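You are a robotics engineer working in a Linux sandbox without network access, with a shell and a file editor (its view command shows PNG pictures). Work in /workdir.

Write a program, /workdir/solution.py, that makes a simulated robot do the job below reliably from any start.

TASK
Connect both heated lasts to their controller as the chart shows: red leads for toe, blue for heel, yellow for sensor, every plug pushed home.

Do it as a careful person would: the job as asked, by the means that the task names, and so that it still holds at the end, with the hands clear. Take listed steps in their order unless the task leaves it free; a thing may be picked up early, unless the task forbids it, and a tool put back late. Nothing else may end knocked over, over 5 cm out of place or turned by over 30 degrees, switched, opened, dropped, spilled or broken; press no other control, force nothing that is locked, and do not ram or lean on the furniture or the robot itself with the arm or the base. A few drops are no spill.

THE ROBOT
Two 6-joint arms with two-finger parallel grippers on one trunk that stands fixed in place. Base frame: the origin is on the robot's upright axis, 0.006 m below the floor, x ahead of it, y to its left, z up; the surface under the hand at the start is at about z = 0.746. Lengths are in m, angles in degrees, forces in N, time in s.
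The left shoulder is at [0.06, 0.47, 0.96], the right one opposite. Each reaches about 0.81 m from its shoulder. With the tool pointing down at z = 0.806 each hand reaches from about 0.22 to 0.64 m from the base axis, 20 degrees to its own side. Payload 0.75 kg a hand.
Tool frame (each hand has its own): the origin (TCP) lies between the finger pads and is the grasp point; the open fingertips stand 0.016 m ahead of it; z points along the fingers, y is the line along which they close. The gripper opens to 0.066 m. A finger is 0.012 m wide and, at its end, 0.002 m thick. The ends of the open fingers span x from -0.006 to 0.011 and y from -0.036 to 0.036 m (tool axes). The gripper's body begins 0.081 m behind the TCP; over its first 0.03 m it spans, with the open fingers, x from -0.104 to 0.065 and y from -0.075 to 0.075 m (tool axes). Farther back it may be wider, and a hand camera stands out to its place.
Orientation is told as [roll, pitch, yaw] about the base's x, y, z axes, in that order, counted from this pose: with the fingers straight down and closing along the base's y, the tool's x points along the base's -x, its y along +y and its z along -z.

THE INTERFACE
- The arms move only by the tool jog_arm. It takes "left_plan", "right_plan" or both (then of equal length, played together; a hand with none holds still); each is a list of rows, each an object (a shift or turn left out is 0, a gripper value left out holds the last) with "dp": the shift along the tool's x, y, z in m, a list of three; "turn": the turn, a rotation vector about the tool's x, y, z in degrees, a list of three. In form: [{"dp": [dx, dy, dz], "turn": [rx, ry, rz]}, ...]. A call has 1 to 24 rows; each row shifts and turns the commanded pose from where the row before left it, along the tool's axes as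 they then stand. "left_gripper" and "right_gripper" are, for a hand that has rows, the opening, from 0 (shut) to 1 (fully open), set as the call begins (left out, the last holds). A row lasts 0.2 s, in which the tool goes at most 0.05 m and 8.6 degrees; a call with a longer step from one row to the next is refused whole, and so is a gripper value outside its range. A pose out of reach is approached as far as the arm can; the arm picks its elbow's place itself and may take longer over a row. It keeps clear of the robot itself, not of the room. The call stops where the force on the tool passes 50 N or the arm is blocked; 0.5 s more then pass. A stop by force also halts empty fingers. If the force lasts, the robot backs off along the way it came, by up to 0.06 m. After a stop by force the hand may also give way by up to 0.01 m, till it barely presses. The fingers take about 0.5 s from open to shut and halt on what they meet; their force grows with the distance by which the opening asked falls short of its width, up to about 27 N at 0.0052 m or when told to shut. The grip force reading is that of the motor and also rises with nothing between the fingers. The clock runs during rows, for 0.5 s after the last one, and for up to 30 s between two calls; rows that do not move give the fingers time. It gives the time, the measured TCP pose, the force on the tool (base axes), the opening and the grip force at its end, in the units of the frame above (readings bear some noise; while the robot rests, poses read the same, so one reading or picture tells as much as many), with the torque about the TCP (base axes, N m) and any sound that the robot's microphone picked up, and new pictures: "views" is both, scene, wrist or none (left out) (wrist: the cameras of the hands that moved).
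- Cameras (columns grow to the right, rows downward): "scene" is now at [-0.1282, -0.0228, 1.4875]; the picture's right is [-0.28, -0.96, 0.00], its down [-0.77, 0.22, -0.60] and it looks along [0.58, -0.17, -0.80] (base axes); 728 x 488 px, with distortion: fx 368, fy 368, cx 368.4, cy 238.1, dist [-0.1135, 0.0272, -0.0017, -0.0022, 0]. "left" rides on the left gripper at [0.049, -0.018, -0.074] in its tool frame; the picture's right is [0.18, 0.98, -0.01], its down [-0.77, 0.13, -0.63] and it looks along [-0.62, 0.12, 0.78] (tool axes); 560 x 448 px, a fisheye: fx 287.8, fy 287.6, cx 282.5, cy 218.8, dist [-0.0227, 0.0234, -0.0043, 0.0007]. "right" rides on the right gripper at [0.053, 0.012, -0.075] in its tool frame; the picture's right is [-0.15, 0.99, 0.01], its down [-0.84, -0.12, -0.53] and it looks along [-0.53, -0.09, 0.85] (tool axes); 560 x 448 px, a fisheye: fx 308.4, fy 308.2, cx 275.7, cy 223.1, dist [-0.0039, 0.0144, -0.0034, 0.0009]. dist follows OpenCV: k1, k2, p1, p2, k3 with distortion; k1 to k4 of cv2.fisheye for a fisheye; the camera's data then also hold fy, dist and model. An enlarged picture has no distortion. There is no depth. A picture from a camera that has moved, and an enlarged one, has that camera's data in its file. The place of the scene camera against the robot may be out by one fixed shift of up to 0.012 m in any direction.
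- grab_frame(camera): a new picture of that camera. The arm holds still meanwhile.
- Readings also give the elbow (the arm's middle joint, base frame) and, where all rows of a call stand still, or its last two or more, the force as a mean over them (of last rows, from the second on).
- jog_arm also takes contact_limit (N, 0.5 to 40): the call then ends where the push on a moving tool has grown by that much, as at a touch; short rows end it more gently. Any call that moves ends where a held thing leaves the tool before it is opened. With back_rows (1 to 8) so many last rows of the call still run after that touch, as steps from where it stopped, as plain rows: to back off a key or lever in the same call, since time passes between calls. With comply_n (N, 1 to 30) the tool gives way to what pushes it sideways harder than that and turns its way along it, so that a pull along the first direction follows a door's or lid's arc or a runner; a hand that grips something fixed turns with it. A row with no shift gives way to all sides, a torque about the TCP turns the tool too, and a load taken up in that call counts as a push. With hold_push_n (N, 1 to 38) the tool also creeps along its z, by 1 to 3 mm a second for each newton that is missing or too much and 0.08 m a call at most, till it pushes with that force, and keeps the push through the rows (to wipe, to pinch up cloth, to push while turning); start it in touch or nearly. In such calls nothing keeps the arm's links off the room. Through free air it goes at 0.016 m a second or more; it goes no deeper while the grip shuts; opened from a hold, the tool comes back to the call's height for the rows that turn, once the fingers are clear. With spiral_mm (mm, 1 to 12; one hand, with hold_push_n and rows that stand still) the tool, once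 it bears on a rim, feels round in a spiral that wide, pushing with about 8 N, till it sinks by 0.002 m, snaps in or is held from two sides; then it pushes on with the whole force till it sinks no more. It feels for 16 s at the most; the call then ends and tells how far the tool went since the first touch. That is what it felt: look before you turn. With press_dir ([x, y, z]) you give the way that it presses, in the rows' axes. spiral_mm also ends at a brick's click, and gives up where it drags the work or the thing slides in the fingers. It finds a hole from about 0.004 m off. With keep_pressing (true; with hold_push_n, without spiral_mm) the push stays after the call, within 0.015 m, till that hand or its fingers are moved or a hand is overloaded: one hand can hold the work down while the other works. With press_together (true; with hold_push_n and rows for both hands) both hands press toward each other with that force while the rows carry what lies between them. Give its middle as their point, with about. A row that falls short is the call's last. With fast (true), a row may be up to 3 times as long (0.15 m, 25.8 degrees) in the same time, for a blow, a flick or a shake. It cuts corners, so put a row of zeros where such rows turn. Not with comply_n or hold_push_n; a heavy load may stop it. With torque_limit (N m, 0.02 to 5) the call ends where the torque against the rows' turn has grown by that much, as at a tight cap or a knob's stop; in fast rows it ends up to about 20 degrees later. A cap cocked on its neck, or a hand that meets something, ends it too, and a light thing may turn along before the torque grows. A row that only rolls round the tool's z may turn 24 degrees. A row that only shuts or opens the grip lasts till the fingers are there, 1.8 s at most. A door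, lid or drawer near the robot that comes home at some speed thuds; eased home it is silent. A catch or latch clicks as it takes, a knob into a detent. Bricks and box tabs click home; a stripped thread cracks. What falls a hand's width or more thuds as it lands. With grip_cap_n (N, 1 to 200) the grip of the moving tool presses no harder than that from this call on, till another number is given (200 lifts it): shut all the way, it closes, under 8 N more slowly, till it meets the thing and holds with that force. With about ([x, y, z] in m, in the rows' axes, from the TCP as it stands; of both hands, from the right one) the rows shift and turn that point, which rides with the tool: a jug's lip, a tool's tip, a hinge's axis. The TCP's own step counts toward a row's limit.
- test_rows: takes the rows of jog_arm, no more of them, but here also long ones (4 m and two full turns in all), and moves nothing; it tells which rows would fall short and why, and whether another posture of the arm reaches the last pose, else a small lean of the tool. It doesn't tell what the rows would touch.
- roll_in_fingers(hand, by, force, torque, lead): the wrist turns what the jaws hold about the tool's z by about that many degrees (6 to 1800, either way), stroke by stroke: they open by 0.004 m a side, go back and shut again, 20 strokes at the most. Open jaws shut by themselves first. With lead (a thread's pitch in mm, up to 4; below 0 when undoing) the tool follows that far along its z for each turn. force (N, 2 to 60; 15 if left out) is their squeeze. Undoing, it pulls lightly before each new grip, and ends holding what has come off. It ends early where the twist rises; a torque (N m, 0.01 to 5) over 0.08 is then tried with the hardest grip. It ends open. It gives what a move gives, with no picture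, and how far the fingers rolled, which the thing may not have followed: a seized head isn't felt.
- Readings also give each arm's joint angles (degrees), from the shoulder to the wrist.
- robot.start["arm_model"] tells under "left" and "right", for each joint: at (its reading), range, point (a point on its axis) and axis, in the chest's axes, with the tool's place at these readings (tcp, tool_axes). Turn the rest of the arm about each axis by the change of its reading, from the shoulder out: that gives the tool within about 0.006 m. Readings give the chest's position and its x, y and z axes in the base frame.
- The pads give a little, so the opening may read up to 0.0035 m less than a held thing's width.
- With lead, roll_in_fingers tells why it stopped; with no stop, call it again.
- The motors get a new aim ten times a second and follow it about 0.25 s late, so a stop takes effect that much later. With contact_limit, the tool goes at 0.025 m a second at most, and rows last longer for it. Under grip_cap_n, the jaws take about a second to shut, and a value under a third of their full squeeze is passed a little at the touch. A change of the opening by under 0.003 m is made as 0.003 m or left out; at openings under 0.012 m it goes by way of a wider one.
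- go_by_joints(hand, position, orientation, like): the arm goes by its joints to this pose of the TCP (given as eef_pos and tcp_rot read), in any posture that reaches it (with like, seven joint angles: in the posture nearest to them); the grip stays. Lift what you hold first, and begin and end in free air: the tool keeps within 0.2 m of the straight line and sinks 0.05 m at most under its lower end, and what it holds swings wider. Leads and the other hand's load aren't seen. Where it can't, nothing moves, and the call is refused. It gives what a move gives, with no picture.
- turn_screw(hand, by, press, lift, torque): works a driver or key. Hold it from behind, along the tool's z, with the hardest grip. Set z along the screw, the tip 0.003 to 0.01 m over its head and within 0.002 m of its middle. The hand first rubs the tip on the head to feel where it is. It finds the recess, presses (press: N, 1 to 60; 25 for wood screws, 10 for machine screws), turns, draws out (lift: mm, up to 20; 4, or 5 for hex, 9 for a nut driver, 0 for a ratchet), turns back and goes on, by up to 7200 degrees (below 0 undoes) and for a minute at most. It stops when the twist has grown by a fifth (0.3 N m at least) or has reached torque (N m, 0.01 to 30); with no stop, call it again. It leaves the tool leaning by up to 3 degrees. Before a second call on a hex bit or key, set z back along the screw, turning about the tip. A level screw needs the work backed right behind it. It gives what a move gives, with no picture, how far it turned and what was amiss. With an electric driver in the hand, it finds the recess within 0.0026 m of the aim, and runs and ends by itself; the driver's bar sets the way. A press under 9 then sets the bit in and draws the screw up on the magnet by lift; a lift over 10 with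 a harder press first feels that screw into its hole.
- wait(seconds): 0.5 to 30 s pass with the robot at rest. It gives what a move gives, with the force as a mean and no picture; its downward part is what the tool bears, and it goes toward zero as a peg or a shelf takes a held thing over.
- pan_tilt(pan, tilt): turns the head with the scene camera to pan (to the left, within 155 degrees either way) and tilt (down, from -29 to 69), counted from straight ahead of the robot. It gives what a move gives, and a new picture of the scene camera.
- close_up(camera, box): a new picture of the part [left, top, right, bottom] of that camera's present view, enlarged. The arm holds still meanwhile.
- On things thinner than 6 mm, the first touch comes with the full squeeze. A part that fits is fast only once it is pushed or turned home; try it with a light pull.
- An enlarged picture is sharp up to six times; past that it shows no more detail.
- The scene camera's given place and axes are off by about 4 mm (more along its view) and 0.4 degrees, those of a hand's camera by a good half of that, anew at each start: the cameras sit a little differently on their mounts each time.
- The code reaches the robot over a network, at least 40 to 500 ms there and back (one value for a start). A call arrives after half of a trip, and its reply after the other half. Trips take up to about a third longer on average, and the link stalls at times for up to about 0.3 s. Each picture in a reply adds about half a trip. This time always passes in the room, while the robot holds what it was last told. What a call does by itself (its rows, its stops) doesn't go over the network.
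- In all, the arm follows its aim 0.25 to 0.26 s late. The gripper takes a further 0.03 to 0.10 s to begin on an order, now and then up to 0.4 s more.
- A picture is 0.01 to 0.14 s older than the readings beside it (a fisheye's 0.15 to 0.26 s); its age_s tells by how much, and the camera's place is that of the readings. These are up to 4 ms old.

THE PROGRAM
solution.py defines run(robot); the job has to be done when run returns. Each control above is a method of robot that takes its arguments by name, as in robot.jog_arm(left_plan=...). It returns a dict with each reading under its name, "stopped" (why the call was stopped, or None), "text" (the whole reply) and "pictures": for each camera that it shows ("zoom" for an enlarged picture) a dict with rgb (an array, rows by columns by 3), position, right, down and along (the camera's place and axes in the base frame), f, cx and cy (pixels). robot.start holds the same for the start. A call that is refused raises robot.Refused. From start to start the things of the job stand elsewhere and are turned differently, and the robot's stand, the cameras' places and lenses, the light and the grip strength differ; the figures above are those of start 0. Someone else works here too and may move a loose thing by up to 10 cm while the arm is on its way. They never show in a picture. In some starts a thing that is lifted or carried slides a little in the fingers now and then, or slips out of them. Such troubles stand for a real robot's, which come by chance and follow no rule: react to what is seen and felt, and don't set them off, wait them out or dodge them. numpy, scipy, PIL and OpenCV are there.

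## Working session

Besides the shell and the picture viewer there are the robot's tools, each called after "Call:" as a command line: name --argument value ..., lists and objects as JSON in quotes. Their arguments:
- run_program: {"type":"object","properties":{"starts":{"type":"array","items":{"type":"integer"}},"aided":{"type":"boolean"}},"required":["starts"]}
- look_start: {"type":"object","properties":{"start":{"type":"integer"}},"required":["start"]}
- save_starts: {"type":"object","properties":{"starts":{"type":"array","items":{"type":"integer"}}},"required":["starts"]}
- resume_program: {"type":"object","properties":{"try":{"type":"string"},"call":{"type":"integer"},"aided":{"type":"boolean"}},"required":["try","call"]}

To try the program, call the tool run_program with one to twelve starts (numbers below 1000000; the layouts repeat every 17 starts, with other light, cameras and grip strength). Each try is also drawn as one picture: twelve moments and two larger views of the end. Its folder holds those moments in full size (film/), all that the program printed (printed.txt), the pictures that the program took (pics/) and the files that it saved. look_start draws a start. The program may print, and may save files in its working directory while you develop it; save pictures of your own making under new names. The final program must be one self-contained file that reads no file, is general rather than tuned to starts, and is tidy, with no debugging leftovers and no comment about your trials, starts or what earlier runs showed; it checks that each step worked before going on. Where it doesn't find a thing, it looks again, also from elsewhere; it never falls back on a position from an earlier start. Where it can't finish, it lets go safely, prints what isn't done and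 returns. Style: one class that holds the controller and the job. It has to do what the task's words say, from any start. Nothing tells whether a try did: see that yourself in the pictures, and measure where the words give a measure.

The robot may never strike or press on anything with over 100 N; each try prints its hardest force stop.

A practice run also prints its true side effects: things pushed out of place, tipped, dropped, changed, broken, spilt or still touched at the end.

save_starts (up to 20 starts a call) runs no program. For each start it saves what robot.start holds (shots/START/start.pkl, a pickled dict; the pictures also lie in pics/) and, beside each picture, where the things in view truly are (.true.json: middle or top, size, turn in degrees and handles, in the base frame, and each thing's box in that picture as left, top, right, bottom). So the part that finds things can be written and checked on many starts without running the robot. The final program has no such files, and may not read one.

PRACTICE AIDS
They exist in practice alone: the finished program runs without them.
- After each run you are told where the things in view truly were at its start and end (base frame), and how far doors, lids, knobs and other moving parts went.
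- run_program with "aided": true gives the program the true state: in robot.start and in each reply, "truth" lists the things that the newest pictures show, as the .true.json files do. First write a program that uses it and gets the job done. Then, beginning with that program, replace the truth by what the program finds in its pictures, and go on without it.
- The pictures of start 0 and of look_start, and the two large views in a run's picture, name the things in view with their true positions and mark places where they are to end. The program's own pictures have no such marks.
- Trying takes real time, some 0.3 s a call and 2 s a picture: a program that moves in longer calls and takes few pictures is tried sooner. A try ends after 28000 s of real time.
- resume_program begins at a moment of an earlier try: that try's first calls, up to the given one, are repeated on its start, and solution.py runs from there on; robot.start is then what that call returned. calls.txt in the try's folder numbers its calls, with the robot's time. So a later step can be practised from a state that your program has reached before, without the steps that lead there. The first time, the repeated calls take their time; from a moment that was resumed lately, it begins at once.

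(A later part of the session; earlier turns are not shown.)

```bash
cd /workdir && ls && wc -l *.py
```

```text
an0.py
an1.py
an10.py
an11.py
an12.py
an13.py
an14.py
an15.py
an2.py
an3.py
an4.py
an5.py
an6.py
an7.py
an8.py
an9.py
arm.py
b.sh
core.py
dat.py
dev.py
dl.py
dv.py
ed.py
exp.py
exp2.py
hs.py
job.py
kin.py
lay.pkl
lead.py
lg.sh
mont.py
pics
plot.py
ps.py
res.py
runs
shots
sm.sh
solution.py
start0
v
vis.py
xlib.py
    18 an0.py
    33 an1.py
    22 an10.py
    35 an11.py
    18 an12.py
    27 an13.py
    16 an14.py
    16 an15.py
    34 an2.py
    14 an3.py
    16 an4.py
    32 an5.py
    21 an6.py
    20 an7.py
    20 an8.py
    29 an9.py
   111 arm.py
  1545 core.py
     2 dat.py
   123 dev.py
    24 dl.py
    16 dv.py
     4 ed.py
    68 exp.py
    22 exp2.py
    23 hs.py
   794 job.py
    27 kin.py
   174 lead.py
    13 mont.py
    13 plot.py
    12 ps.py
     1 res.py
  1669 solution.py
   466 vis.py
   110 xlib.py
  5588 total
```

```bash
cd /workdir && cat job.py
```

```text
# ---------------------------------------------------------------- the job

class Wiring:
    """Drives the two arms and plugs the six leads in."""

    def __init__(self, robot):
        self.robot, self.state = robot, robot.start
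        self.lenses = dict(robot.start["pictures"])
        self.arms = {hand: SimpleNamespace(
            shoulder=np.add(robot.start["chest position"], robot.start["arm_model"][hand]["point"][1]),
            mount=inverse(self.read_pose(hand)) @ camera_pose(self.lenses[hand]),
            errors=np.zeros(len(ERROR_WIDTHS)), bias=np.zeros(6), stiction=STICTION.copy(),
            command=None, held=None, cant=0.0) for hand in HANDS}
        self.panel = self.scale = self.row = self.bench = None
        self.filled = {}
        self.home = set()
        self.rolls = {}
        self.sounds = collections.Counter()
        self.attempts = collections.Counter()
        self.tried = []
        self.clutter = np.zeros((0, 4))
        self.reach_costs = {}

    # ------------------------------------------------------------ where the hands are

    def read_pose(self, hand):
        axes = Rotation.from_euler("xyz", self.state[f"{hand}_tcp_rot"], degrees=True).as_matrix()
        return pose(self.state[f"{hand}_eef_pos"], axes @ FINGERS_DOWN)

    def read_joints(self, hand):
        return backward(self.arms[hand].shoulder, self.read_pose(hand))

    def true_shoulder(self, hand):
        return self.arms[hand].shoulder + self.arms[hand].errors[:3]

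    def tool(self, hand):
        arm = self.arms[hand]
        return true_tool(arm.shoulder, self.read_joints(hand), arm.errors)

    def mount(self, hand):
        return self.arms[hand].mount @ twist(self.arms[hand].errors[15:])

    def camera(self, hand):
        return self.tool(hand) @ self.mount(hand)

    def joints_for(self, hand, tool):
        """What the joints read when the tool truly has that pose."""
        shoulder, errors = self.true_shoulder(hand), self.arms[hand].errors
        q = backward(shoulder, tool) - errors[3:9]
        return q - errors[9:15] * forward(shoulder, q)[1][2]

    # ------------------------------------------------------------ moving

    def send(self, hand, path, opening=None):
        """Plays motor aims, one a row; raises RuntimeError if the arm is stopped on the way."""
        arm = self.arms[hand]
        aims = [arm.command]
        for q in path:
            size = row_count(forward(arm.shoulder, aims[-1])[0], forward(arm.shoulder, q)[0])
            aims.extend(np.linspace(aims[-1], q, int(size / 1.15) + 2)[1:])
        aims.append(aims[-1])
        poses = [forward(arm.shoulder, q)[0] for q in aims]
        steps = [untwist(inverse(a) @ b) for a, b in itertools.pairwise(poses)]
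        grip = {} if opening is None else {f"{hand}_gripper": opening / FULL_OPENING}
        for first in range(0, len(steps), 24):
            rows = [{"dp": x[:3].tolist(), "turn": np.degrees(x[3:]).tolist()} for x in steps[first:first + 24]]
            self.state = self.robot.jog_arm(**{f"{hand}_plan": rows}, **grip)
            for line in self.state["text"].splitlines():
                if line.startswith("heard"):
                    self.sounds.update({sound: line.count(sound) for sound in ("snap", "pop")})
            arm.command = aims[first + len(rows)]
            if self.state["stopped"]:
                arm.command = self.aim(hand, self.read_joints(hand), 0)
                raise RuntimeError(self.state["stopped"])

    def aim(self, hand, q, way):
        """The motor aims that bring the soft, sticky joints to q when they move that way."""
        arm = self.arms[hand]
        return q + SAG * forward(arm.shoulder, q)[1][2] + arm.bias + arm.stiction * way

    def follow(self, hand, poses, pace=1.0, opening=None, learn=True):
        """Moves through true poses of the tool, easing in and out, and learns from what it misses by."""
        arm = self.arms[hand]
        path = np.array([self.read_joints(hand)] + [self.joints_for(hand, tool) for tool in poses])
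        marks = np.cumsum([0] + [row_count(a, b) + 1e-6 for a, b in itertools.pairwise([self.tool(hand), *poses])])
        legs = int(marks[-1] / pace / 18) + 1
        count = int(marks[-1] / pace / legs) + 5
        speeds = np.minimum(np.minimum(np.arange(1, count + 1) / 3, np.arange(count, 0, -1) / 5), 1)
        shares = speeds / speeds.sum()
        for leg in range(legs):
            places = (leg + np.r_[0, np.cumsum(shares)]) * marks[-1] / legs
            qs = np.stack([np.interp(places, marks, angles) for angles in path.T], 1)
            ways = np.clip(np.diff(qs, axis=0) / shares[:, None] / np.radians(0.04), -1, 1)
            self.send(hand, [self.aim(hand, q, way) for q, way in zip(qs, [ways[0], *ways])], opening)
        miss = path[-1] - self.read_joints(hand)
        if learn and np.abs(miss[:3]).max() < np.radians(1.2):
            miss = np.clip(miss, -0.008, 0.008)
            miss[:3] *= np.abs(path[-1] - path[0])[:3] > np.radians(0.15)
            arm.bias += (0.35 if pace < 0.5 else 0.15) * miss
            if pace < 0.5:
                arm.stiction = np.clip(arm.stiction + 0.05 * miss * ways[-1], 0.75 * STICTION, 1.35 * STICTION)

    def move(self, hand, tool, learn=True):
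        self.follow(hand, [tool], 0.4, learn=learn)

    def grip(self, hand, opening):
        self.send(hand, [self.arms[hand].command] * 3, opening)

    def relax(self, hand):
        """Takes the push off the joints."""
        self.send(hand, np.linspace(self.arms[hand].command, self.aim(hand, self.read_joints(hand), 0), 5)[1:])

    def push(self, hand, force, point, axes):
        """Aims the motors so that a point of the tool presses with that force while the tool keeps these axes."""
        q, shoulder = self.read_joints(hand), self.true_shoulder(hand)
        tool = pose(apply(self.tool(hand), point) + 0.003 * unit(force) - axes @ point, axes)
        ahead = self.joints_for(hand, tool)
        lag = forward(shoulder, backward(shoulder, tool))[1].T @ np.r_[force, np.cross(axes @ point, force)] / STIFFNESS
        aim = self.aim(hand, ahead, np.clip((ahead - q) / np.radians(0.1), -1, 1))
        lag *= min((MOST_LAG - (aim - q)[0] * np.sign(lag[0])) / abs(lag[0]), 1)
        self.send(hand, np.linspace(self.arms[hand].command, aim + lag, 4)[1:])

    def clearance(self, points):
        """The least distance of points from the equipment, the plugs in it and the robot's deck."""
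        plugs = [PLUGGED + [0, self.row[socket], 0] for socket in self.filled]
        return np.minimum(box_clearance(apply(inverse(self.panel), points), np.array([*UNITS, *plugs])),
                          box_clearance(points, DECK))

    def travel(self, hand, goal, opening=None, anchor=None, margin=0.025):
        """Goes to a pose over an arc that clears the equipment and the leads and keeps a plugged lead slack."""
        shoulder, start, held = self.true_shoulder(hand), self.tool(hand), self.arms[hand].held
        first, last = backward(shoulder, start), backward(shoulder, goal)
        t = np.linspace(0, 1, 31)
        progress, bulge = ease((t - 0.08) / 0.84), ease(t / 0.3) * ease((1 - t) / 0.3)
        line = [pose(start[:3, 3] + s * (goal - start)[:3, 3], forward(shoulder, first + s * (last - first))[0][:3, :3])
                for s in progress]
        shape = np.r_[hand_points(OPENING), [apply(np.eye(4) if held is None else held, [0.028, 0, 0])]]
        points = np.array([apply(tool, shape) for tool in line])
        wrists, tips = np.array([apply(tool, [[0, 0, -HAND], [0, 0, 0]]) for tool in line]).swapaxes(0, 1)

        def lack(room, wanted):
            ends = np.minimum(np.where(t < 0.5, room[0], room[-1]), wanted)
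            return np.max(ends + (wanted - ends) * bulge ** 2 - room)

        def cost(shift):
            shifts = np.outer(bulge, shift)
            moved = points + shifts[:, None]
            slack = 0 if anchor is None else lack(CABLE - np.linalg.norm(tips + shifts - anchor, axis=1), 0.03)
            return (np.linalg.norm(shift * [1.5, 1.5, 1]) + 30 * lack(self.clearance(moved), margin)
                    + 10 * lack(moved[..., 2].min(1) - self.bench, 0.085 if held is None else 0.06)
                    + 40 * lack(spare_reach(shoulder, wrists + shifts), 0.005) + 5 * slack)

        shift = min((np.array([x, 0, z]) for x in np.arange(-0.12, 0.07, 0.02) for z in np.arange(0, 0.19, 0.02)), key=cost)
        self.follow(hand, [pose(b * shift) @ tool for b, tool in zip(bulge, line)][1:], 1 if held is None else 0.8, opening)

    def park(self, hand):
        arm, parked = self.arms[hand], pose(PARKED[hand], FINGERS_DOWN)
        if self.panel is not None:
            self.travel(hand, parked)
        self.state = self.robot.go_by_joints(hand=hand, position=list(PARKED[hand]), orientation=[0, 0, 0],
                                             like=[0, -20, 0, 110, 0, 90, 0])
        arm.command = backward(arm.shoulder, parked)

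    # ------------------------------------------------------------ looking

    def picture(self, camera):
        return self.robot.grab_frame(camera=camera)["pictures"][camera]

    def close_up(self, camera, points):
        """An enlarged picture that holds these points of the camera's frame."""
        pixels = project(self.lenses[camera], points)
        size = np.array(self.lenses[camera]["rgb"].shape[1::-1])
        low = np.clip(pixels.min(0), 0, size - 60)
        high = np.clip(pixels.max(0), low + 60, size)
        return self.robot.close_up(camera=camera, box=[int(x) for x in (*low, *high)])["pictures"]["zoom"]

    def look_at(self, hand, point):
        """An enlarged picture round a point of the tool's frame."""
        middle = apply(inverse(self.mount(hand)), point)
        return self.close_up(hand, middle + 0.3 * middle[2] * np.array([[1, 1, 0], [-1, -1, 0]]))

    def turn_head(self, pan, tilt):
        self.state = self.robot.pan_tilt(pan=pan, tilt=tilt)
        self.lenses["scene"] = self.state["pictures"]["scene"]

    def bench_pictures(self):
        to_camera = inverse(camera_pose(self.lenses["scene"]))
        return [self.close_up("scene", apply(to_camera, [[0.2, left, 0.74], [0.2, right, 0.74],
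                                                         [0.7, left, 0.8], [0.7, right, 0.8]]))
                for left, right in ((0.6, 0.15), (0.2, -0.28), (-0.22, -0.66))]

    def find_panel(self):
        """Finds the row of sockets, turning the head if the first view does not show enough of it."""
        for pan, tilt in ((-4, 50), (6, 46), (-14, 46), (-4, 56)):
            self.turn_head(pan, tilt)
            pics = self.bench_pictures()
            marks = [(k, camera_pose(pic)[:3, :3] @ rays(pic, pixel)[0]) for pic in pics for k, pixel in ring_marks(pic)]
            found = marks and fit_panel(np.array(pics[0]["position"]), *map(np.array, zip(*marks)), 0.782)
            if found and len(found[2]) >= 9:
                self.panel, self.scale = found[:2]
                self.row = socket_row(self.scale)
                self.bench = self.panel[2, 3] - SOCKET_HEIGHT * self.scale
                return
        raise RuntimeError("the sockets were not found")

    def calibrate(self, hand):
        """Looks at the sockets from several postures to learn how the arm's readings are off."""
        arm, sightings = self.arms[hand], []
        side = np.sign(arm.shoulder[1])
        views = ((0.25, 40, 0, 0), (0.1, 45, 25, 45), (0.07, 50, 10, -40), (0.27, 25, -15, -45), (0.24, 30, 5, 60),
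                 (0.12, 35, 30, 0), (0.26, 50, -20, 10), (0.2, 45, 20, -20), (0.14, 50, 15, 20), (0.28, 40, 20, 30))

        def residuals(errors):
            mount = arm.mount @ twist(errors[15:])
            return np.ravel([untwist(inverse(place) @ true_tool(arm.shoulder, q, errors) @ mount @ seen)
                             / [0.0012, 0.001, 0.001, 0.005, 0.03, 0.006] for q, seen, place in sightings])

        for y, lean, roll, spin in views:
            lean, roll, spin = np.radians([lean, -side * roll, side * spin])
            axes = turn(0, roll) @ turn(1, -lean) @ FINGERS_DOWN @ turn(2, spin)
            tool = self.panel @ pose([-0.04, side * y, 0.02], axes) @ pose([0, 0, -0.09])
            tool = pose(self.panel[:3, 0] * min(self.clearance(apply(tool, hand_points(FULL_OPENING))) - 0.05, 0)) @ tool
            if len(sightings) == 6 or not np.isfinite(self.posture_cost(hand, tool)):
                continue
            with contextlib.suppress(RuntimeError):
                self.travel(hand, tool, FULL_OPENING, margin=0.045)
            pic, pivot = self.picture(hand), [0, side * y, 0]
            camera = match_rings(pic, inverse(self.panel) @ self.camera(hand), self.row, pivot)
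            if camera is None:
                continue
            camera, shares = fit_rings(pic, camera, self.row, self.scale, pivot, [0.01, 0.01, 0.01, 0.05, 0.08, 0.05])
            if (shares > 0.4).sum() >= 3:
                middle = pose([0, np.average(self.row, weights=shares ** 2), 0])
                sightings.append((self.read_joints(hand), inverse(camera) @ middle, self.panel @ middle))
                for cut in (80, 25, 8, 4):
                    arm.errors = robust_fit(residuals, arm.errors, ERROR_WIDTHS, cut, 1)
        self.withdraw(hand)
        if len(sightings) < 2:
            raise RuntimeError(f"the {hand} hand's camera did not find the sockets")

    def socket_pose(self, socket):
        """The pose of a plug that is home in that socket."""
        return self.panel @ pose([-BODY[0] * self.scale, self.row[socket], 0])

    def loose_plugs(self, view, colour):
        def in_front(places):
            local = apply(inverse(self.panel), places)
            return (local[:, 0] < -0.004) | ((np.abs(local[:, 1]) > 0.45) & (local[:, 0] < 0.1))

        return find_plugs(view, colour, self.bench + BODY[2] * self.scale, self.scale, in_front)

    def hand_view(self, hand, place, reach):
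        level = self.bench + BODY[2] * self.scale
        return top_view([self.picture(hand)], [self.camera(hand)], level, place - reach, place + reach)

    def check_sockets(self, pics):
        """Sees which sockets hold a plug, and which plug has come loose if one was heard to."""
        empty = set()
        for pic in pics:
            for k, pixel in ring_marks(pic):
                spot = on_plane(inverse(self.panel) @ camera_pose(pic), rays(pic, pixel), 0)[0]
                empty |= {n for n in range(k, 12, 3) if np.hypot(spot[1] - self.row[n], spot[2]) < 0.004}
        before, self.filled = self.filled, {}
        for socket in set(self.rolls) - empty:
            views = [(pic, inverse(camera_pose(pic)) @ self.socket_pose(socket)) for pic in pics]
            pic, plug = min(views, key=lambda v: abs(project(v[0], v[1][:3, 3])[0] - v[0]["rgb"].shape[1] / 2))
            out = standoff(pic, COLOURS[socket % 3], plug, self.scale)
            if out is not None:
                self.filled[socket] = out
< truncated lines 272-495 >
...x(apply(inverse(self.panel), end.plug[:3, 3])[0] for end in lead.ends)
            for end, socket in self.sockets_for(lead, leads):
                covers = any(other is not end and x > -0.07 and abs(y - self.row[socket]) < 0.07 for other, (x, y, _) in loose)
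                delay = 0.7 * self.attempts[socket] + 14 * covers
                delay += -8 if begun else -20 * nearest + 0.7 * (3 <= socket < 9) + 4 * (not lead.ends[1].seen)
                if self.attempts[socket] < MOST_ATTEMPTS:
                    options.append((delay, lead, end, socket))
        best, least = None, np.inf
        for delay, lead, end, socket in sorted(options, key=lambda option: option[0]):
            things = np.concatenate([self.clutter] + [lead_points(other, end) for other in leads])
            order = slice(None, None, 1 if end is lead.ends[0] else -1)
            course, shown = lead.course[order], lead.shown[order]
            planners = (("direct", 0, lambda: self.plan_direct(end.plug, socket, things)),
                        ("shift", 2.5, lambda: self.plan_shift(end.plug, course, socket, things)),
                        ("drag", 4, lambda: self.plan_drag(end.plug, course, shown, socket, things)))
            for kind, floor, planner in planners if end.seen else planners[2:]:
                handicap = delay + self.repeats(kind, end.plug)
                if handicap + floor < least:
                    step = planner()
                    if handicap + step.cost < least:
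                        step.kind, step.socket = kind, socket
                        best, least = step, handicap + step.cost
        return best

    # ------------------------------------------------------------ handling the leads

    def sight_plug(self, step, plug, reach):
        """Measures a plug anew with the hand's camera."""
        camera, colour = self.camera(step.hand), COLOURS[step.socket % 3]
        pic = self.look_at(step.hand, apply(inverse(self.tool(step.hand)), plug[:3, 3]))
        best, most = None, 0.4
        for yaw, roll in np.radians([(0, 0), (-18, 0), (18, 0), (0, -30), (0, 30)]):
            guess = inverse(camera) @ plug @ pose(axes=turn(2, yaw) @ turn(0, roll))
            guess = seek_plug(pic, colour, guess, self.scale, reach)
            found, share = fit_plug(pic, colour, guess, self.scale, [0.006, 0.006, 0.006, 0.25, 0.1, 0.12])
            if share > most:
                best, most = camera @ found, share
            if most > 0.75:
                break
        if best is None:
            raise RuntimeError("the plug is not where it was")
        return best

    def sight_held(self, step):
        """Measures how the plug sits in the fingers; gives the picture and what plug and finger hide in it."""
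        hand, colour = step.hand, COLOURS[step.socket % 3]
        arm, mount, opening = self.arms[hand], self.mount(hand), self.state[f"{hand}_opening"]
        if opening < 0.008:
            raise RuntimeError("the plug is not in the fingers")
        pic = self.look_at(hand, arm.held[:3, 3])
        finger = near_finger(pic, mount, opening + PAD_GIVE)
        hidden = mask(pic, [finger], 8)
        best, most = None, 0.4
        for pitch, reach in ((0, 0), (0, 0.012), (-0.25, 0.012), (0.25, 0.012), (-0.5, 0.012), (0.5, 0.012)):
            guess = inverse(mount) @ arm.held @ pose(axes=turn(1, pitch))
            if reach:
                guess = seek_plug(pic, colour, guess, self.scale, reach)
            guess = inverse(mount) @ squared(mount @ guess)[0] @ pose(axes=turn(0, arm.cant))
            found, share = fit_plug(pic, colour, guess, self.scale, [0.005, 0.0007, 0.005, 0.05, 0.1, 0.012], hidden)
            if share > most:
                best, most = mount @ found, share + 0.02
            if most > 0.8:
                break
        if best is None:
            raise RuntimeError("the plug is not seen in the fingers")
        arm.cant = squared(best)[1]
        arm.held = best @ pose(axes=turn(0, -arm.cant))
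        outlines = [pixels for _, pixels in plug_outlines(pic, inverse(mount) @ best, self.scale)]
        return pic, mask(pic, [finger, *outlines], 5)

    def sight_socket(self, step, mouth, near):
        """Measures the held plug and the socket's mouth in one picture."""
        pic, hidden = self.sight_held(step)
        middle = [0, self.row[step.socket], 0]
        camera = pose(middle) @ inverse(mouth) @ self.camera(step.hand)
        if not near:
            camera = seek_rings(pic, camera, self.row, self.scale, 0.008, hidden)
        sigma = [0.00005 if near else 0.0005, 0.003, 0.003, 0.001, 0.001, 0.001]
        camera, shares = fit_rings(pic, camera, self.row, self.scale, middle, sigma, hidden=hidden)
        return self.camera(step.hand) @ inverse(camera) @ pose(middle) if shares[step.socket] > 0.2 else mouth

    def close_on(self, hand, plug):
        """Shuts the fingers and checks by their opening that they hold the plug and nothing else."""
        arm = self.arms[hand]
        arm.held, cant = squared(inverse(self.tool(hand)) @ plug)
        self.grip(hand, 0)
        extra = self.state[f"{hand}_opening"] + PAD_GIVE - 2 * BODY[1] * self.scale
        on_edges = 2 * (BODY[1] - BODY_ROUND) * (abs(np.cos(cant)) + abs(np.sin(cant)) - 1)
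        arm.cant = cant if extra > max(on_edges / 2, 0.0007) else 0
        if not -0.002 < extra < on_edges + 0.0018:
            raise RuntimeError("the fingers did not close on the plug's sides")

    def take_plug(self, step):
        """Homes in on a lying plug, takes it by its sides and lifts it."""
        hand, plug = step.hand, step.handle

        def over(height):
            dip = np.clip(-np.arcsin(plug[2, 0]), 0, 0.4)
            tool = levelled(plug) @ pose(axes=turn(1, dip * (dip > 0.08))) @ step.grasp
            return pose(height * way_up(tool)) @ tool

        def aside():
            return abs(apply(inverse(self.tool(hand)), over(0)[:3, 3])[1])

        self.travel(hand, over(0.04), OPENING)
        plug = self.sight_plug(step, plug, 0.018)
        if not np.isfinite(self.posture_cost(hand, over(0.002), give=0.004)):
            raise RuntimeError("the plug lies out of reach")
        self.move(hand, over(0.015))
        plug = self.sight_plug(step, plug, 0.008)
        if aside() > 0.003:
            self.move(hand, over(0.013))
        self.move(hand, over(0), learn=False)
        if aside() > 0.0025 or np.linalg.norm((over(0) - self.tool(hand))[:3, 3]) > 0.0035:
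            self.move(hand, over(0), learn=False)
        self.close_on(hand, plug)
        self.move(hand, pose(-0.008 * plug[:3, 0]) @ over(0.04), learn=False)
        self.sight_held(step)

    def take_cable(self, step):
        """Pinches a lying cable and lifts it."""
        hand, handle, lift = step.hand, step.handle, pose([0, 0, 0.035])
        self.travel(hand, lift @ handle @ step.grasp, OPENING)
        pic = self.look_at(hand, apply(inverse(self.tool(hand)), handle[:3, 3]))
        across = np.arange(-0.012, 0.0121, 0.0005)
        points = apply(inverse(self.camera(hand)) @ handle, [[0, y, CABLE_RADIUS - BODY[2]] for y in across])
        tint = ndimage.gaussian_filter1d(sample(layers(pic)[COLOURS[step.socket % 3]], project(pic, points)), 3)
        if tint.max() < 0.22:
            raise RuntimeError("the cable is not where it was")
        tool = handle @ pose([0, across[np.argmax(tint - 5 * np.abs(across))], 0]) @ step.grasp
        self.move(hand, tool, learn=False)
        self.arms[hand].held = inverse(step.grasp)
        self.grip(hand, 0)
        if not 0.001 < self.state[f"{hand}_opening"] < 3 * CABLE_RADIUS:
            raise RuntimeError("the fingers did not close on the cable")
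        self.move(hand, lift @ tool, learn=False)

    def anchor(self, socket):
        """Where the cable for this socket is held by its other plug, if that is in."""
        return apply(self.socket_pose(partner(socket)), [-0.03, 0, 0]) if partner(socket) in self.filled else None

    def put_down(self, step, place):
        """Lays what the hand holds on the bench and lets go."""
        tool = place @ inverse(self.arms[step.hand].held)
        tool = pose([0, 0, max(self.bench + 0.002 - apply(tool, hand_points(OPENING))[:, 2].min(), 0.001)]) @ tool
        self.travel(step.hand, pose([0, 0, 0.035]) @ tool, anchor=self.anchor(step.socket))
        self.move(step.hand, tool, learn=False)
        self.let_go(step.hand)

    def let_go(self, hand):
        """Opens the fingers a little and draws them back and up."""
        self.grip(hand, OPENING)
        self.arms[hand].held = None
        tool = self.tool(hand)
        self.follow(hand, [pose(length * way_out(tool)) @ tool for length in (0.02, 0.04, 0.06)], 0.4, learn=False)

    def plug_in(self, step):
        """Brings the held plug's pin to its socket by sight and pushes it in."""
        hand, socket, arm = step.hand, step.socket, self.arms[step.hand]
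        cost, roll = self.best_roll(hand, socket, arm.held, give=0.003)
        if not np.isfinite(cost):
            raise RuntimeError("the plug sits badly in the fingers")
        tip = pose([(BODY[0] + PIN[COLOURS[socket % 3]]) * self.scale, 0, 0])
        mouth = self.panel @ pose([0, self.row[socket], 0])

        def before(gap):
            return mouth @ pose([-gap, 0, 0], turn(0, roll)) @ inverse(arm.held @ tip)

        def offset():
            return (inverse(mouth) @ self.tool(hand) @ arm.held @ tip)[:3, 3]

        self.travel(hand, before(0.03), anchor=self.anchor(socket))
        for _ in range(6):
            mouth = self.sight_socket(step, mouth, near=False)
            for gap in (0.02, 0.013):
                self.move(hand, before(gap))
            mouth = self.sight_socket(step, mouth, near=True)
            for gap in (0.008, 0.003):
                self.move(hand, before(gap))
            if np.linalg.norm(offset()[1:]) < 0.002:
                self.move(hand, before(-0.004), learn=False)
                if self.push_home(step, before(0)[:3, :3], lambda: offset()[0] < 0.0012) or offset()[0] > 0.0045:
                    self.filled[socket], self.rolls[socket] = 0.0, roll
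                    self.let_go(hand)
                    return
            self.move(hand, pose(-0.015 * mouth[:3, 0]) @ self.tool(hand), learn=False)
            self.move(hand, before(0.03), learn=False)
        raise RuntimeError("the pin did not go in")

    def press_in(self, step):
        """Grips a plug that is only partly in its socket anew and pushes it home."""
        hand, plug = step.hand, step.handle

        def behind(length):
            tool = pose(plug[:3, 3], step.handle[:3, :3]) @ step.grasp
            return pose(length * way_out(tool)) @ tool

        self.travel(hand, behind(0.05), OPENING)
        self.move(hand, behind(0.025))
        plug = self.sight_plug(step, plug, 0.006)
        for length in (0.012, 0):
            self.move(hand, behind(length))
        try:
            self.close_on(hand, plug)
            self.push_home(step, behind(0)[:3, :3], lambda: False)
        finally:
            self.filled[step.socket] = 0.0
            self.let_go(hand)

    def push_home(self, step, axes, missed):
        """Pushes harder step by step, at last with a wiggle, until the plug is heard to snap in."""
        self.sounds["snap"] = 0
        ramp = [(force, 0, 0) for force in (6, 11, 15, 19, 23)]
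        wiggle = [(25, 0, 2), (25, 0, -2), (28, 2, 0), (28, -2, 0), (32, 0, 0)]
        with contextlib.suppress(RuntimeError):
            for force, pitch, yaw in ramp + wiggle:
                rocked = turn(1, np.radians(pitch)) @ turn(2, np.radians(yaw)) @ axes
                self.push(step.hand, force * self.panel[:3, 0], self.arms[step.hand].held[:3, 3], rocked)
                if self.sounds["snap"] or missed():
                    break
        self.relax(step.hand)
        if self.sounds["snap"]:
            self.home.add(step.socket)
        return step.socket in self.home

    # ------------------------------------------------------------ the whole job

    def recover(self, step):
        """After a setback, lays down what the hand still holds."""
        hand, arm = step.hand, self.arms[step.hand]
        if arm.held is None or self.state[f"{hand}_opening"] < 0.001:
            return
        plug = self.tool(hand) @ arm.held
        x, y, z = apply(inverse(self.panel), plug[:3, 3])
        if plug[2, 3] > self.bench + 0.02:
            if x > -0.045:
                self.move(hand, pose(-0.03 * self.panel[:3, 0]) @ self.tool(hand), learn=False)
            shift = [min(-0.1 - x, 0), 0, (BODY[2] - SOCKET_HEIGHT) * self.scale - z]
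            self.put_down(step, pose(self.panel[:3, :3] @ shift) @ levelled(plug))

    def withdraw(self, hand):
        """Lets go and parks the hand; if it is stopped on the way, it first rises a little."""
        for attempt in range(4):
            with contextlib.suppress(RuntimeError, self.robot.Refused):
                if self.arms[hand].held is not None or attempt:
                    self.let_go(hand)
                return self.park(hand)
        raise RuntimeError(f"the {hand} hand could not be drawn clear")

    def carry_out(self, step):
        self.attempts[step.socket] += 1
        self.tried.append(step)
        try:
            if step.kind == "press":
                self.press_in(step)
            elif step.kind == "direct":
                self.take_plug(step)
                self.plug_in(step)
            else:
                (self.take_plug if step.kind == "shift" else self.take_cable)(step)
                self.put_down(step, step.place)
        except (RuntimeError, self.robot.Refused):
            with contextlib.suppress(RuntimeError, self.robot.Refused):
                self.recover(step)
        self.withdraw(step.hand)

    def prepare(self):
        for hand in HANDS:
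            self.park(hand)
        self.find_panel()
        for hand in HANDS:
            self.calibrate(hand)

    def connect(self):
        """Looks, takes one step and looks again, until every plug is home or no step is left."""
        thorough = False
        while True:
            leads = self.survey(thorough)
            step = self.choose(leads)
            if len(self.home) == 12 or (step is None and thorough):
                return
            thorough = step is None
            if step is not None:
                self.carry_out(step)

    def work(self):
        try:
            self.prepare()
            self.connect()
        except (RuntimeError, self.robot.Refused) as trouble:
            print(f"Stopped: {trouble}.")
        for socket in sorted(set(range(12)) - self.home):
            fault = "is not pushed home" if socket in self.filled else "is not in"
            print(f"Not done: the {COLOURS[socket % 3]} plug for the {GROUPS[socket // 3]} {fault}.")
        if len(self.home) == 12:
            print("All twelve plugs are home.")


def run(robot):
    Wiring(robot).work()
```

```bash
cd /workdir && sed -n 268,500p job.py
```

```text
            pic, plug = min(views, key=lambda v: abs(project(v[0], v[1][:3, 3])[0] - v[0]["rgb"].shape[1] / 2))
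            out = standoff(pic, COLOURS[socket % 3], plug, self.scale)
            if out is not None:
                self.filled[socket] = out
        self.rolls = {socket: self.rolls[socket] for socket in self.filled}
        moved = sorted(self.home, key=lambda socket: before[socket] - self.filled.get(socket, 1))
        self.home = set(moved[self.sounds.pop("pop", 0):]) & set(self.filled)
        self.reach_costs = {}

    def survey(self, thorough):
        """The leads as they lie now; if thorough, the hands also look where the head cannot."""
        pics = self.bench_pictures()
        self.check_sockets(pics)
        view = top_view(pics, [camera_pose(pic) for pic in pics], self.bench + BODY[2] * self.scale,
                        (0.14, -0.68), (0.72, 0.62))
        plugs = {colour: self.loose_plugs(view, colour) for colour in COLOURS}
        leads = self.join_ends(view, plugs)
        if thorough:
            self.search(plugs, [lead.course[-1] for lead in leads if not lead.ends[1].seen])
            leads = self.join_ends(view, plugs)
        self.clutter = other_things(view, leads, self.bench, self.panel)
        return leads

    def search(self, plugs, hints):
        """Adds the plugs that the hands' cameras find, first where the cables lead and then along the bench."""
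        along = apply(self.panel, [[-0.22, y, 0] for y in (0.35, 0.1, -0.1, -0.35)])
        for x, y, _ in [*hints, *along]:
            if sum(map(len, plugs.values())) + len(self.filled) >= 12:
                return
            hand = HANDS[int(y < 0)]
            tool = pose([np.clip(x, 0.27, 0.42), np.clip(y, -0.55, 0.55), self.bench + 0.19], FINGERS_DOWN)
            if np.isfinite(self.posture_cost(hand, tool)):
                with contextlib.suppress(RuntimeError):
                    self.travel(hand, tool, FULL_OPENING)
                view = self.hand_view(hand, tool[:3, 3], 0.2)
                for colour, known in plugs.items():
                    known += [plug for plug in self.loose_plugs(view, colour)
                              if all(np.linalg.norm((plug - other)[:3, 3]) > 0.018 for other in known)]
                self.withdraw(hand)

    def join_ends(self, view, plugs):
        """Pairs loose plugs and filled sockets into leads by following the cables; a hidden end is guessed."""
        leads, eye = [], view["position"]
        for k, colour in enumerate(COLOURS):
            ends = [SimpleNamespace(plug=plug, socket=None, seen=True, start=cable_start(plug, self.scale))
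                    for plug in plugs[colour]]
            for socket in set(self.filled) & set(range(k, 12, 3)):
                plug = self.socket_pose(socket)
                shown = pose(eye + (plug[:3, 3] - eye) * view["f"] / 1000 / (eye[2] - plug[2, 3]), plug[:3, :3])
                ends.append(SimpleNamespace(plug=plug, socket=socket, seen=True, start=cable_start(shown, self.scale)))
            for pair, trace in pair_ends(view, colour, ends):
                course = lift_course(trace, pair, eye, self.bench)
                shown = sample(cable_map(view, colour), project(view, apply(inverse(camera_pose(view)), course)))
                if len(pair) == 1:
                    guess = pose(course[-1], turn(2, np.angle(trace[-1] - trace[-8]))) @ pose([0.022, 0, 0.0025])
                    pair.append(SimpleNamespace(plug=guess, socket=None, seen=False))
                leads.append(SimpleNamespace(colour=colour, ends=pair, course=course,
                                             shown=ndimage.uniform_filter1d(shown, 5) > 0.6))
        return leads

    # ------------------------------------------------------------ planning

    def posture_cost(self, hand, tool, opening=OPENING, give=0.0):
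        """How awkward a pose of the tool is; infinite if it is out of reach or touches something."""
        spare = spare_reach(self.true_shoulder(hand), apply(tool, [0, 0, -HAND]))
        if spare + give < 0.003:
            return np.inf
        points = apply(tool, hand_points(opening))
        room = min(self.clearance(points[:-FINGER_POINTS]), self.clearance(points[-FINGER_POINTS:]) + 0.004)
        q = np.degrees(self.joints_for(hand, tool))
        twisted = max(abs(q[3]), abs(q[5]))
        if room + give < 0.005 or twisted > 168 + 2000 * give or not 10 < q[4] < 122 or points[:-FINGER_POINTS, 2].min() < self.bench + 0.018:
            return np.inf
        return (max(1 - spare / 0.02, 0) ** 2 * 2 + max(1 - room / 0.015, 0) * 1.5
                + max(twisted - 155, 0) / 10 + max(22 - q[4], 0) / 12)

    def best_roll(self, hand, socket, held, give=0.0):
        """The cost and the roll about the pin with which a plug held so is best put in."""
        side = np.sign(apply(inverse(self.panel), self.arms[hand].shoulder)[1] - self.row[socket])
        lever = abs(apply(inverse(self.panel), self.arms[hand].shoulder)[1] - self.row[socket])
        options = []
        for roll in -side * np.radians([0, 10, 20, 28, 35, 42]):
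            tool = self.socket_pose(socket) @ pose(axes=turn(0, roll)) @ inverse(held)
            cost = max(self.posture_cost(hand, pose(-self.panel[:3, 0] * back) @ tool, 0.016, give) for back in (0.002, 0.045))
            options.append((cost + (roll / 0.6) ** 2 + 4 * max(lever - 0.35, 0), roll))
        return min(options)

    def crowding(self, tool, things):
        """The cost of what the hand would touch or, worse, catch between its fingers."""
        things = things[things[:, 2] > apply(tool, hand_points(OPENING))[:, 2].min()]
        local = apply(inverse(tool), things[:, :3])
        depth = np.clip(FINGERTIP - local[:, 2], 0, None)
        aside = np.maximum(np.abs(local[:, 0]) - 0.006 - 0.3 * depth, local[:, 2] - FINGERTIP)
        beyond = np.abs(local[:, 1]) - OPENING / 2
        touched = np.minimum(np.maximum(aside, beyond - 0.002 - 0.32 * depth), box_clearance(local[:, None], PALM))
        costs = np.maximum(things[:, 3] * ease(1 - touched / 0.004), 7 * ease(1 - np.maximum(aside, beyond) / 0.004))
        return np.max(costs, initial=0)

    def grasp_cost(self, hand, tool, things):
        cost = self.posture_cost(hand, tool)
        if np.isfinite(cost):
            cost = max(cost, self.posture_cost(hand, pose(0.03 * way_up(tool)) @ tool)) + self.crowding(tool, things)
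        return cost

    def repeats(self, kind, handle):
        """The cost of trying a kind of step at a place where it has been tried before."""
        return 3 * sum(step.kind == kind and np.linalg.norm((step.handle - handle)[:3, 3]) < 0.015 for step in self.tried)

    def plan_direct(self, plug, socket, things, ways=((0, 0.0015), (-10, 0.0005), (10, 0.0005), (0, 0.0055))):
        """The cheapest hand and grasp that take a plug from where it lies straight into its socket."""
        best = SimpleNamespace(cost=np.inf)
        for hand, lean in itertools.product(HANDS, (15, 20, 25, 30, 35, 40, 44)):
            if (hand, lean, socket) not in self.reach_costs:
                held = inverse(grip_pose(np.radians(lean), 0, 0.0015, self.scale))
                self.reach_costs[hand, lean, socket] = self.best_roll(hand, socket, held)[0] + ((lean - 32) / 20) ** 2
            for roll, above in ways:
                cost = self.reach_costs[hand, lean, socket] + abs(roll) / 10 + 1.2 * (above > 0.002)
                if cost < best.cost:
                    grasp = grip_pose(*np.radians([lean, roll]), above, self.scale)
                    cost += self.grasp_cost(hand, plug @ grasp, things)
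                    if cost < best.cost:
                        best = SimpleNamespace(cost=cost, hand=hand, handle=plug, grasp=grasp)
        return best

    def any_grasps(self, handle, things, rolls, heights):
        """Per hand and way round, the cheapest grasp of a plug or cable, and that grasp unrolled."""
        grasps = {}
        for hand, flip, lean, roll, above in itertools.product(HANDS, (0, np.pi), (-15, 0, 15, 30, 42), rolls, heights):
            cost = (roll / 25) ** 2 + 60 * above + flip / 6 + abs(lean - 15) / 80
            least = grasps.get((hand, flip), (np.inf,))[0]
            if cost < least and (roll == 0 or above < 0.002):
                grasp, unrolled = (pose(axes=turn(2, flip)) @ grip_pose(*np.radians([lean, r]), above, self.scale)
                                   for r in (roll, 0))
                cost += self.grasp_cost(hand, handle @ grasp, things)
                if cost < least:
                    grasps[hand, flip] = (cost, hand, grasp, unrolled)
        return list(grasps.values())

    def free_spots(self, near, things):
        """Places on the bench round a point, each with the cost of what lies there."""
        middle = apply(inverse(self.panel), near)[1]
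        for x, y in itertools.product((-0.09, -0.125, -0.16, -0.2), middle + np.arange(-0.24, 0.25, 0.04)):
            spot = apply(self.panel, [x, y, (BODY[2] - SOCKET_HEIGHT) * self.scale])
            if abs(y) < BENCH_SIDE - 0.06:
                gaps = np.linalg.norm(things[:, :2] - spot[:2], axis=1)
                yield spot, np.max(things[:, 3] * (2 - gaps / 0.02), initial=0) + 4 * np.linalg.norm(spot - near)

    def plan_transfer(self, handle, grasps, places, best):
        """The cheapest of these grasps and places, unless the best plan so far is cheaper."""
        for (first, hand, grasp, unrolled), (second, place) in itertools.product(grasps, places):
            if first + second < best.cost:
                swing = self.joints_for(hand, place @ unrolled) - self.joints_for(hand, handle @ grasp)
                cost = first + second + self.posture_cost(hand, place @ unrolled) + 0.3 * swing[5] ** 2
                if cost < best.cost:
                    best = SimpleNamespace(cost=cost, hand=hand, handle=handle, grasp=grasp, place=place)
        return best

    def plan_shift(self, plug, course, socket, things):
        """A grasp and a free place from which an awkwardly lying plug can then be taken properly."""
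        places = []
        for (spot, cost), veer in itertools.product(self.free_spots(plug[:3, 3], things), (0, -0.8, 0.8)):
            outward, span = spot - course[len(course) // 2], np.linalg.norm(spot - course[-1])
            place = pose(spot, turn(2, np.arctan2(outward[1], outward[0]) + veer))
            if partner(socket) not in self.filled or span < CABLE - 0.03:
                cost += 1.5 + 0.5 * abs(veer) + 10 * max(0.17 - span, 0)
                places.append((cost + self.plan_direct(place, socket, things, [(0, 0.0015)]).cost, place))
        grasps = self.any_grasps(plug, things, (0, -12, 12, -22, 22, -32, 32), (0.001, 0.0055))
        return self.plan_transfer(plug, grasps, places, SimpleNamespace(cost=np.inf))

    def plan_drag(self, plug, course, shown, socket, things):
        """A grasp of the cable and a place to pull it to, for a plug that cannot be taken where it lies."""
        best = SimpleNamespace(cost=np.inf)
        things = things[cdist(things[:, :3], course).min(1) > 1e-6]
        flat = np.flatnonzero(shown & (course[:, 2] < self.bench + 0.007))
        for n in flat[(flat >= 5) & (flat < len(course) - 12)][:36:5]:
            ahead, tail = course[n - 3] - course[n + 3], np.linalg.norm(plug[:3, 3] - course[n])
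            handle = pose([*course[n, :2], self.bench + BODY[2] * self.scale], turn(2, np.arctan2(ahead[1], ahead[0])))
            grasps, places = self.any_grasps(handle, things, [0], [-0.001]), []
            for spot, cost in self.free_spots(course[n], things) if grasps else ():
                trail = plug[:3, 3] - spot
                slack = (len(course) - n) * TRACE_STEP - np.linalg.norm(spot - course[-1])
                if np.linalg.norm(trail) > tail + 0.035 and (partner(socket) not in self.filled or slack > 0.025):
                    place = pose(spot, turn(2, np.arctan2(trail[1], trail[0])))
                    x, y, _ = apply(inverse(self.panel) @ place, [tail, 0, 0])
                    cost += (2.5 + self.repeats("drag", handle) + 8 * tail + 15 * abs(x + 0.13)
                             + 8 * max(abs(y - self.row[socket]) - 0.08, 0))
                    if cost < best.cost:
                        then = self.plan_direct(place @ pose([tail, 0, 0]), socket, things, [(0, 0.0015)])
                        places.append((cost + min(then.cost, 4) / 2, place))
            best = self.plan_transfer(handle, grasps, places, best)
        return best

    def plan_press(self, socket):
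        """A grasp of a plug that is in its socket but not home."""
        plug = self.socket_pose(socket) @ pose([-self.filled.pop(socket), 0, 0], turn(0, self.rolls[socket]))
        plans = []
        for hand, lean in itertools.product(HANDS, (20, 25, 30, 35, 40, 44)):
            grasp = grip_pose(np.radians(lean), 0, 0.0015, self.scale)
            cost = self.posture_cost(hand, plug @ grasp, give=0.003) + ((lean - 32) / 20) ** 2
            plans.append(SimpleNamespace(cost=cost + np.linalg.norm(plug[:3, 3] - self.arms[hand].shoulder), hand=hand,
                                         handle=plug, grasp=grasp, kind="press", socket=socket))
        return min(plans, key=lambda plan: plan.cost)

    def sockets_for(self, lead, leads):
        """Each loose end of a lead with the socket that the chart gives it."""
        def left_of(item):
            return apply(inverse(self.panel), item)[..., 1].mean()

        loose = sorted((end for end in lead.ends if end.socket is None), key=lambda end: -left_of(end.plug[:3, 3]))
        filled = [end.socket for end in lead.ends if end.socket is not None]
        if filled:
            return [(end, partner(filled[0])) for end in loose if partner(filled[0]) not in self.filled]
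        k = COLOURS.index(lead.colour)
        free = [(n, n + 3) for n in (k, k + 6) if not {n, n + 3} & set(self.filled)]
        others = [left_of(other.course) for other in leads if other.colour == lead.colour and other is not lead]
        return list(zip(loose, free[0 if left_of(lead.course) > np.mean(others or [0]) else -1])) if free else []

    def choose(self, leads):
        """The next step: finish a begun lead, else begin the one nearest the sockets that lies free."""
        for socket in set(self.filled) - self.home:
            if self.repeats("press", self.socket_pose(socket)) < 9:
                return self.plan_press(socket)
        loose = [(end, apply(inverse(self.panel), end.plug[:3, 3]))
                 for lead in leads for end in lead.ends if end.socket is None and end.seen]
        options = []
        for lead in leads:
            begun = any(end.socket is not None for end in lead.ends)
            nearest = max(apply(inverse(self.panel), end.plug[:3, 3])[0] for end in lead.ends)
            for end, socket in self.sockets_for(lead, leads):
                covers = any(other is not end and x > -0.07 and abs(y - self.row[socket]) < 0.07 for other, (x, y, _) in loose)
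                delay = 0.7 * self.attempts[socket] + 14 * covers
                delay += -8 if begun else -20 * nearest + 0.7 * (3 <= socket < 9) + 4 * (not lead.ends[1].seen)
                if self.attempts[socket] < MOST_ATTEMPTS:
```

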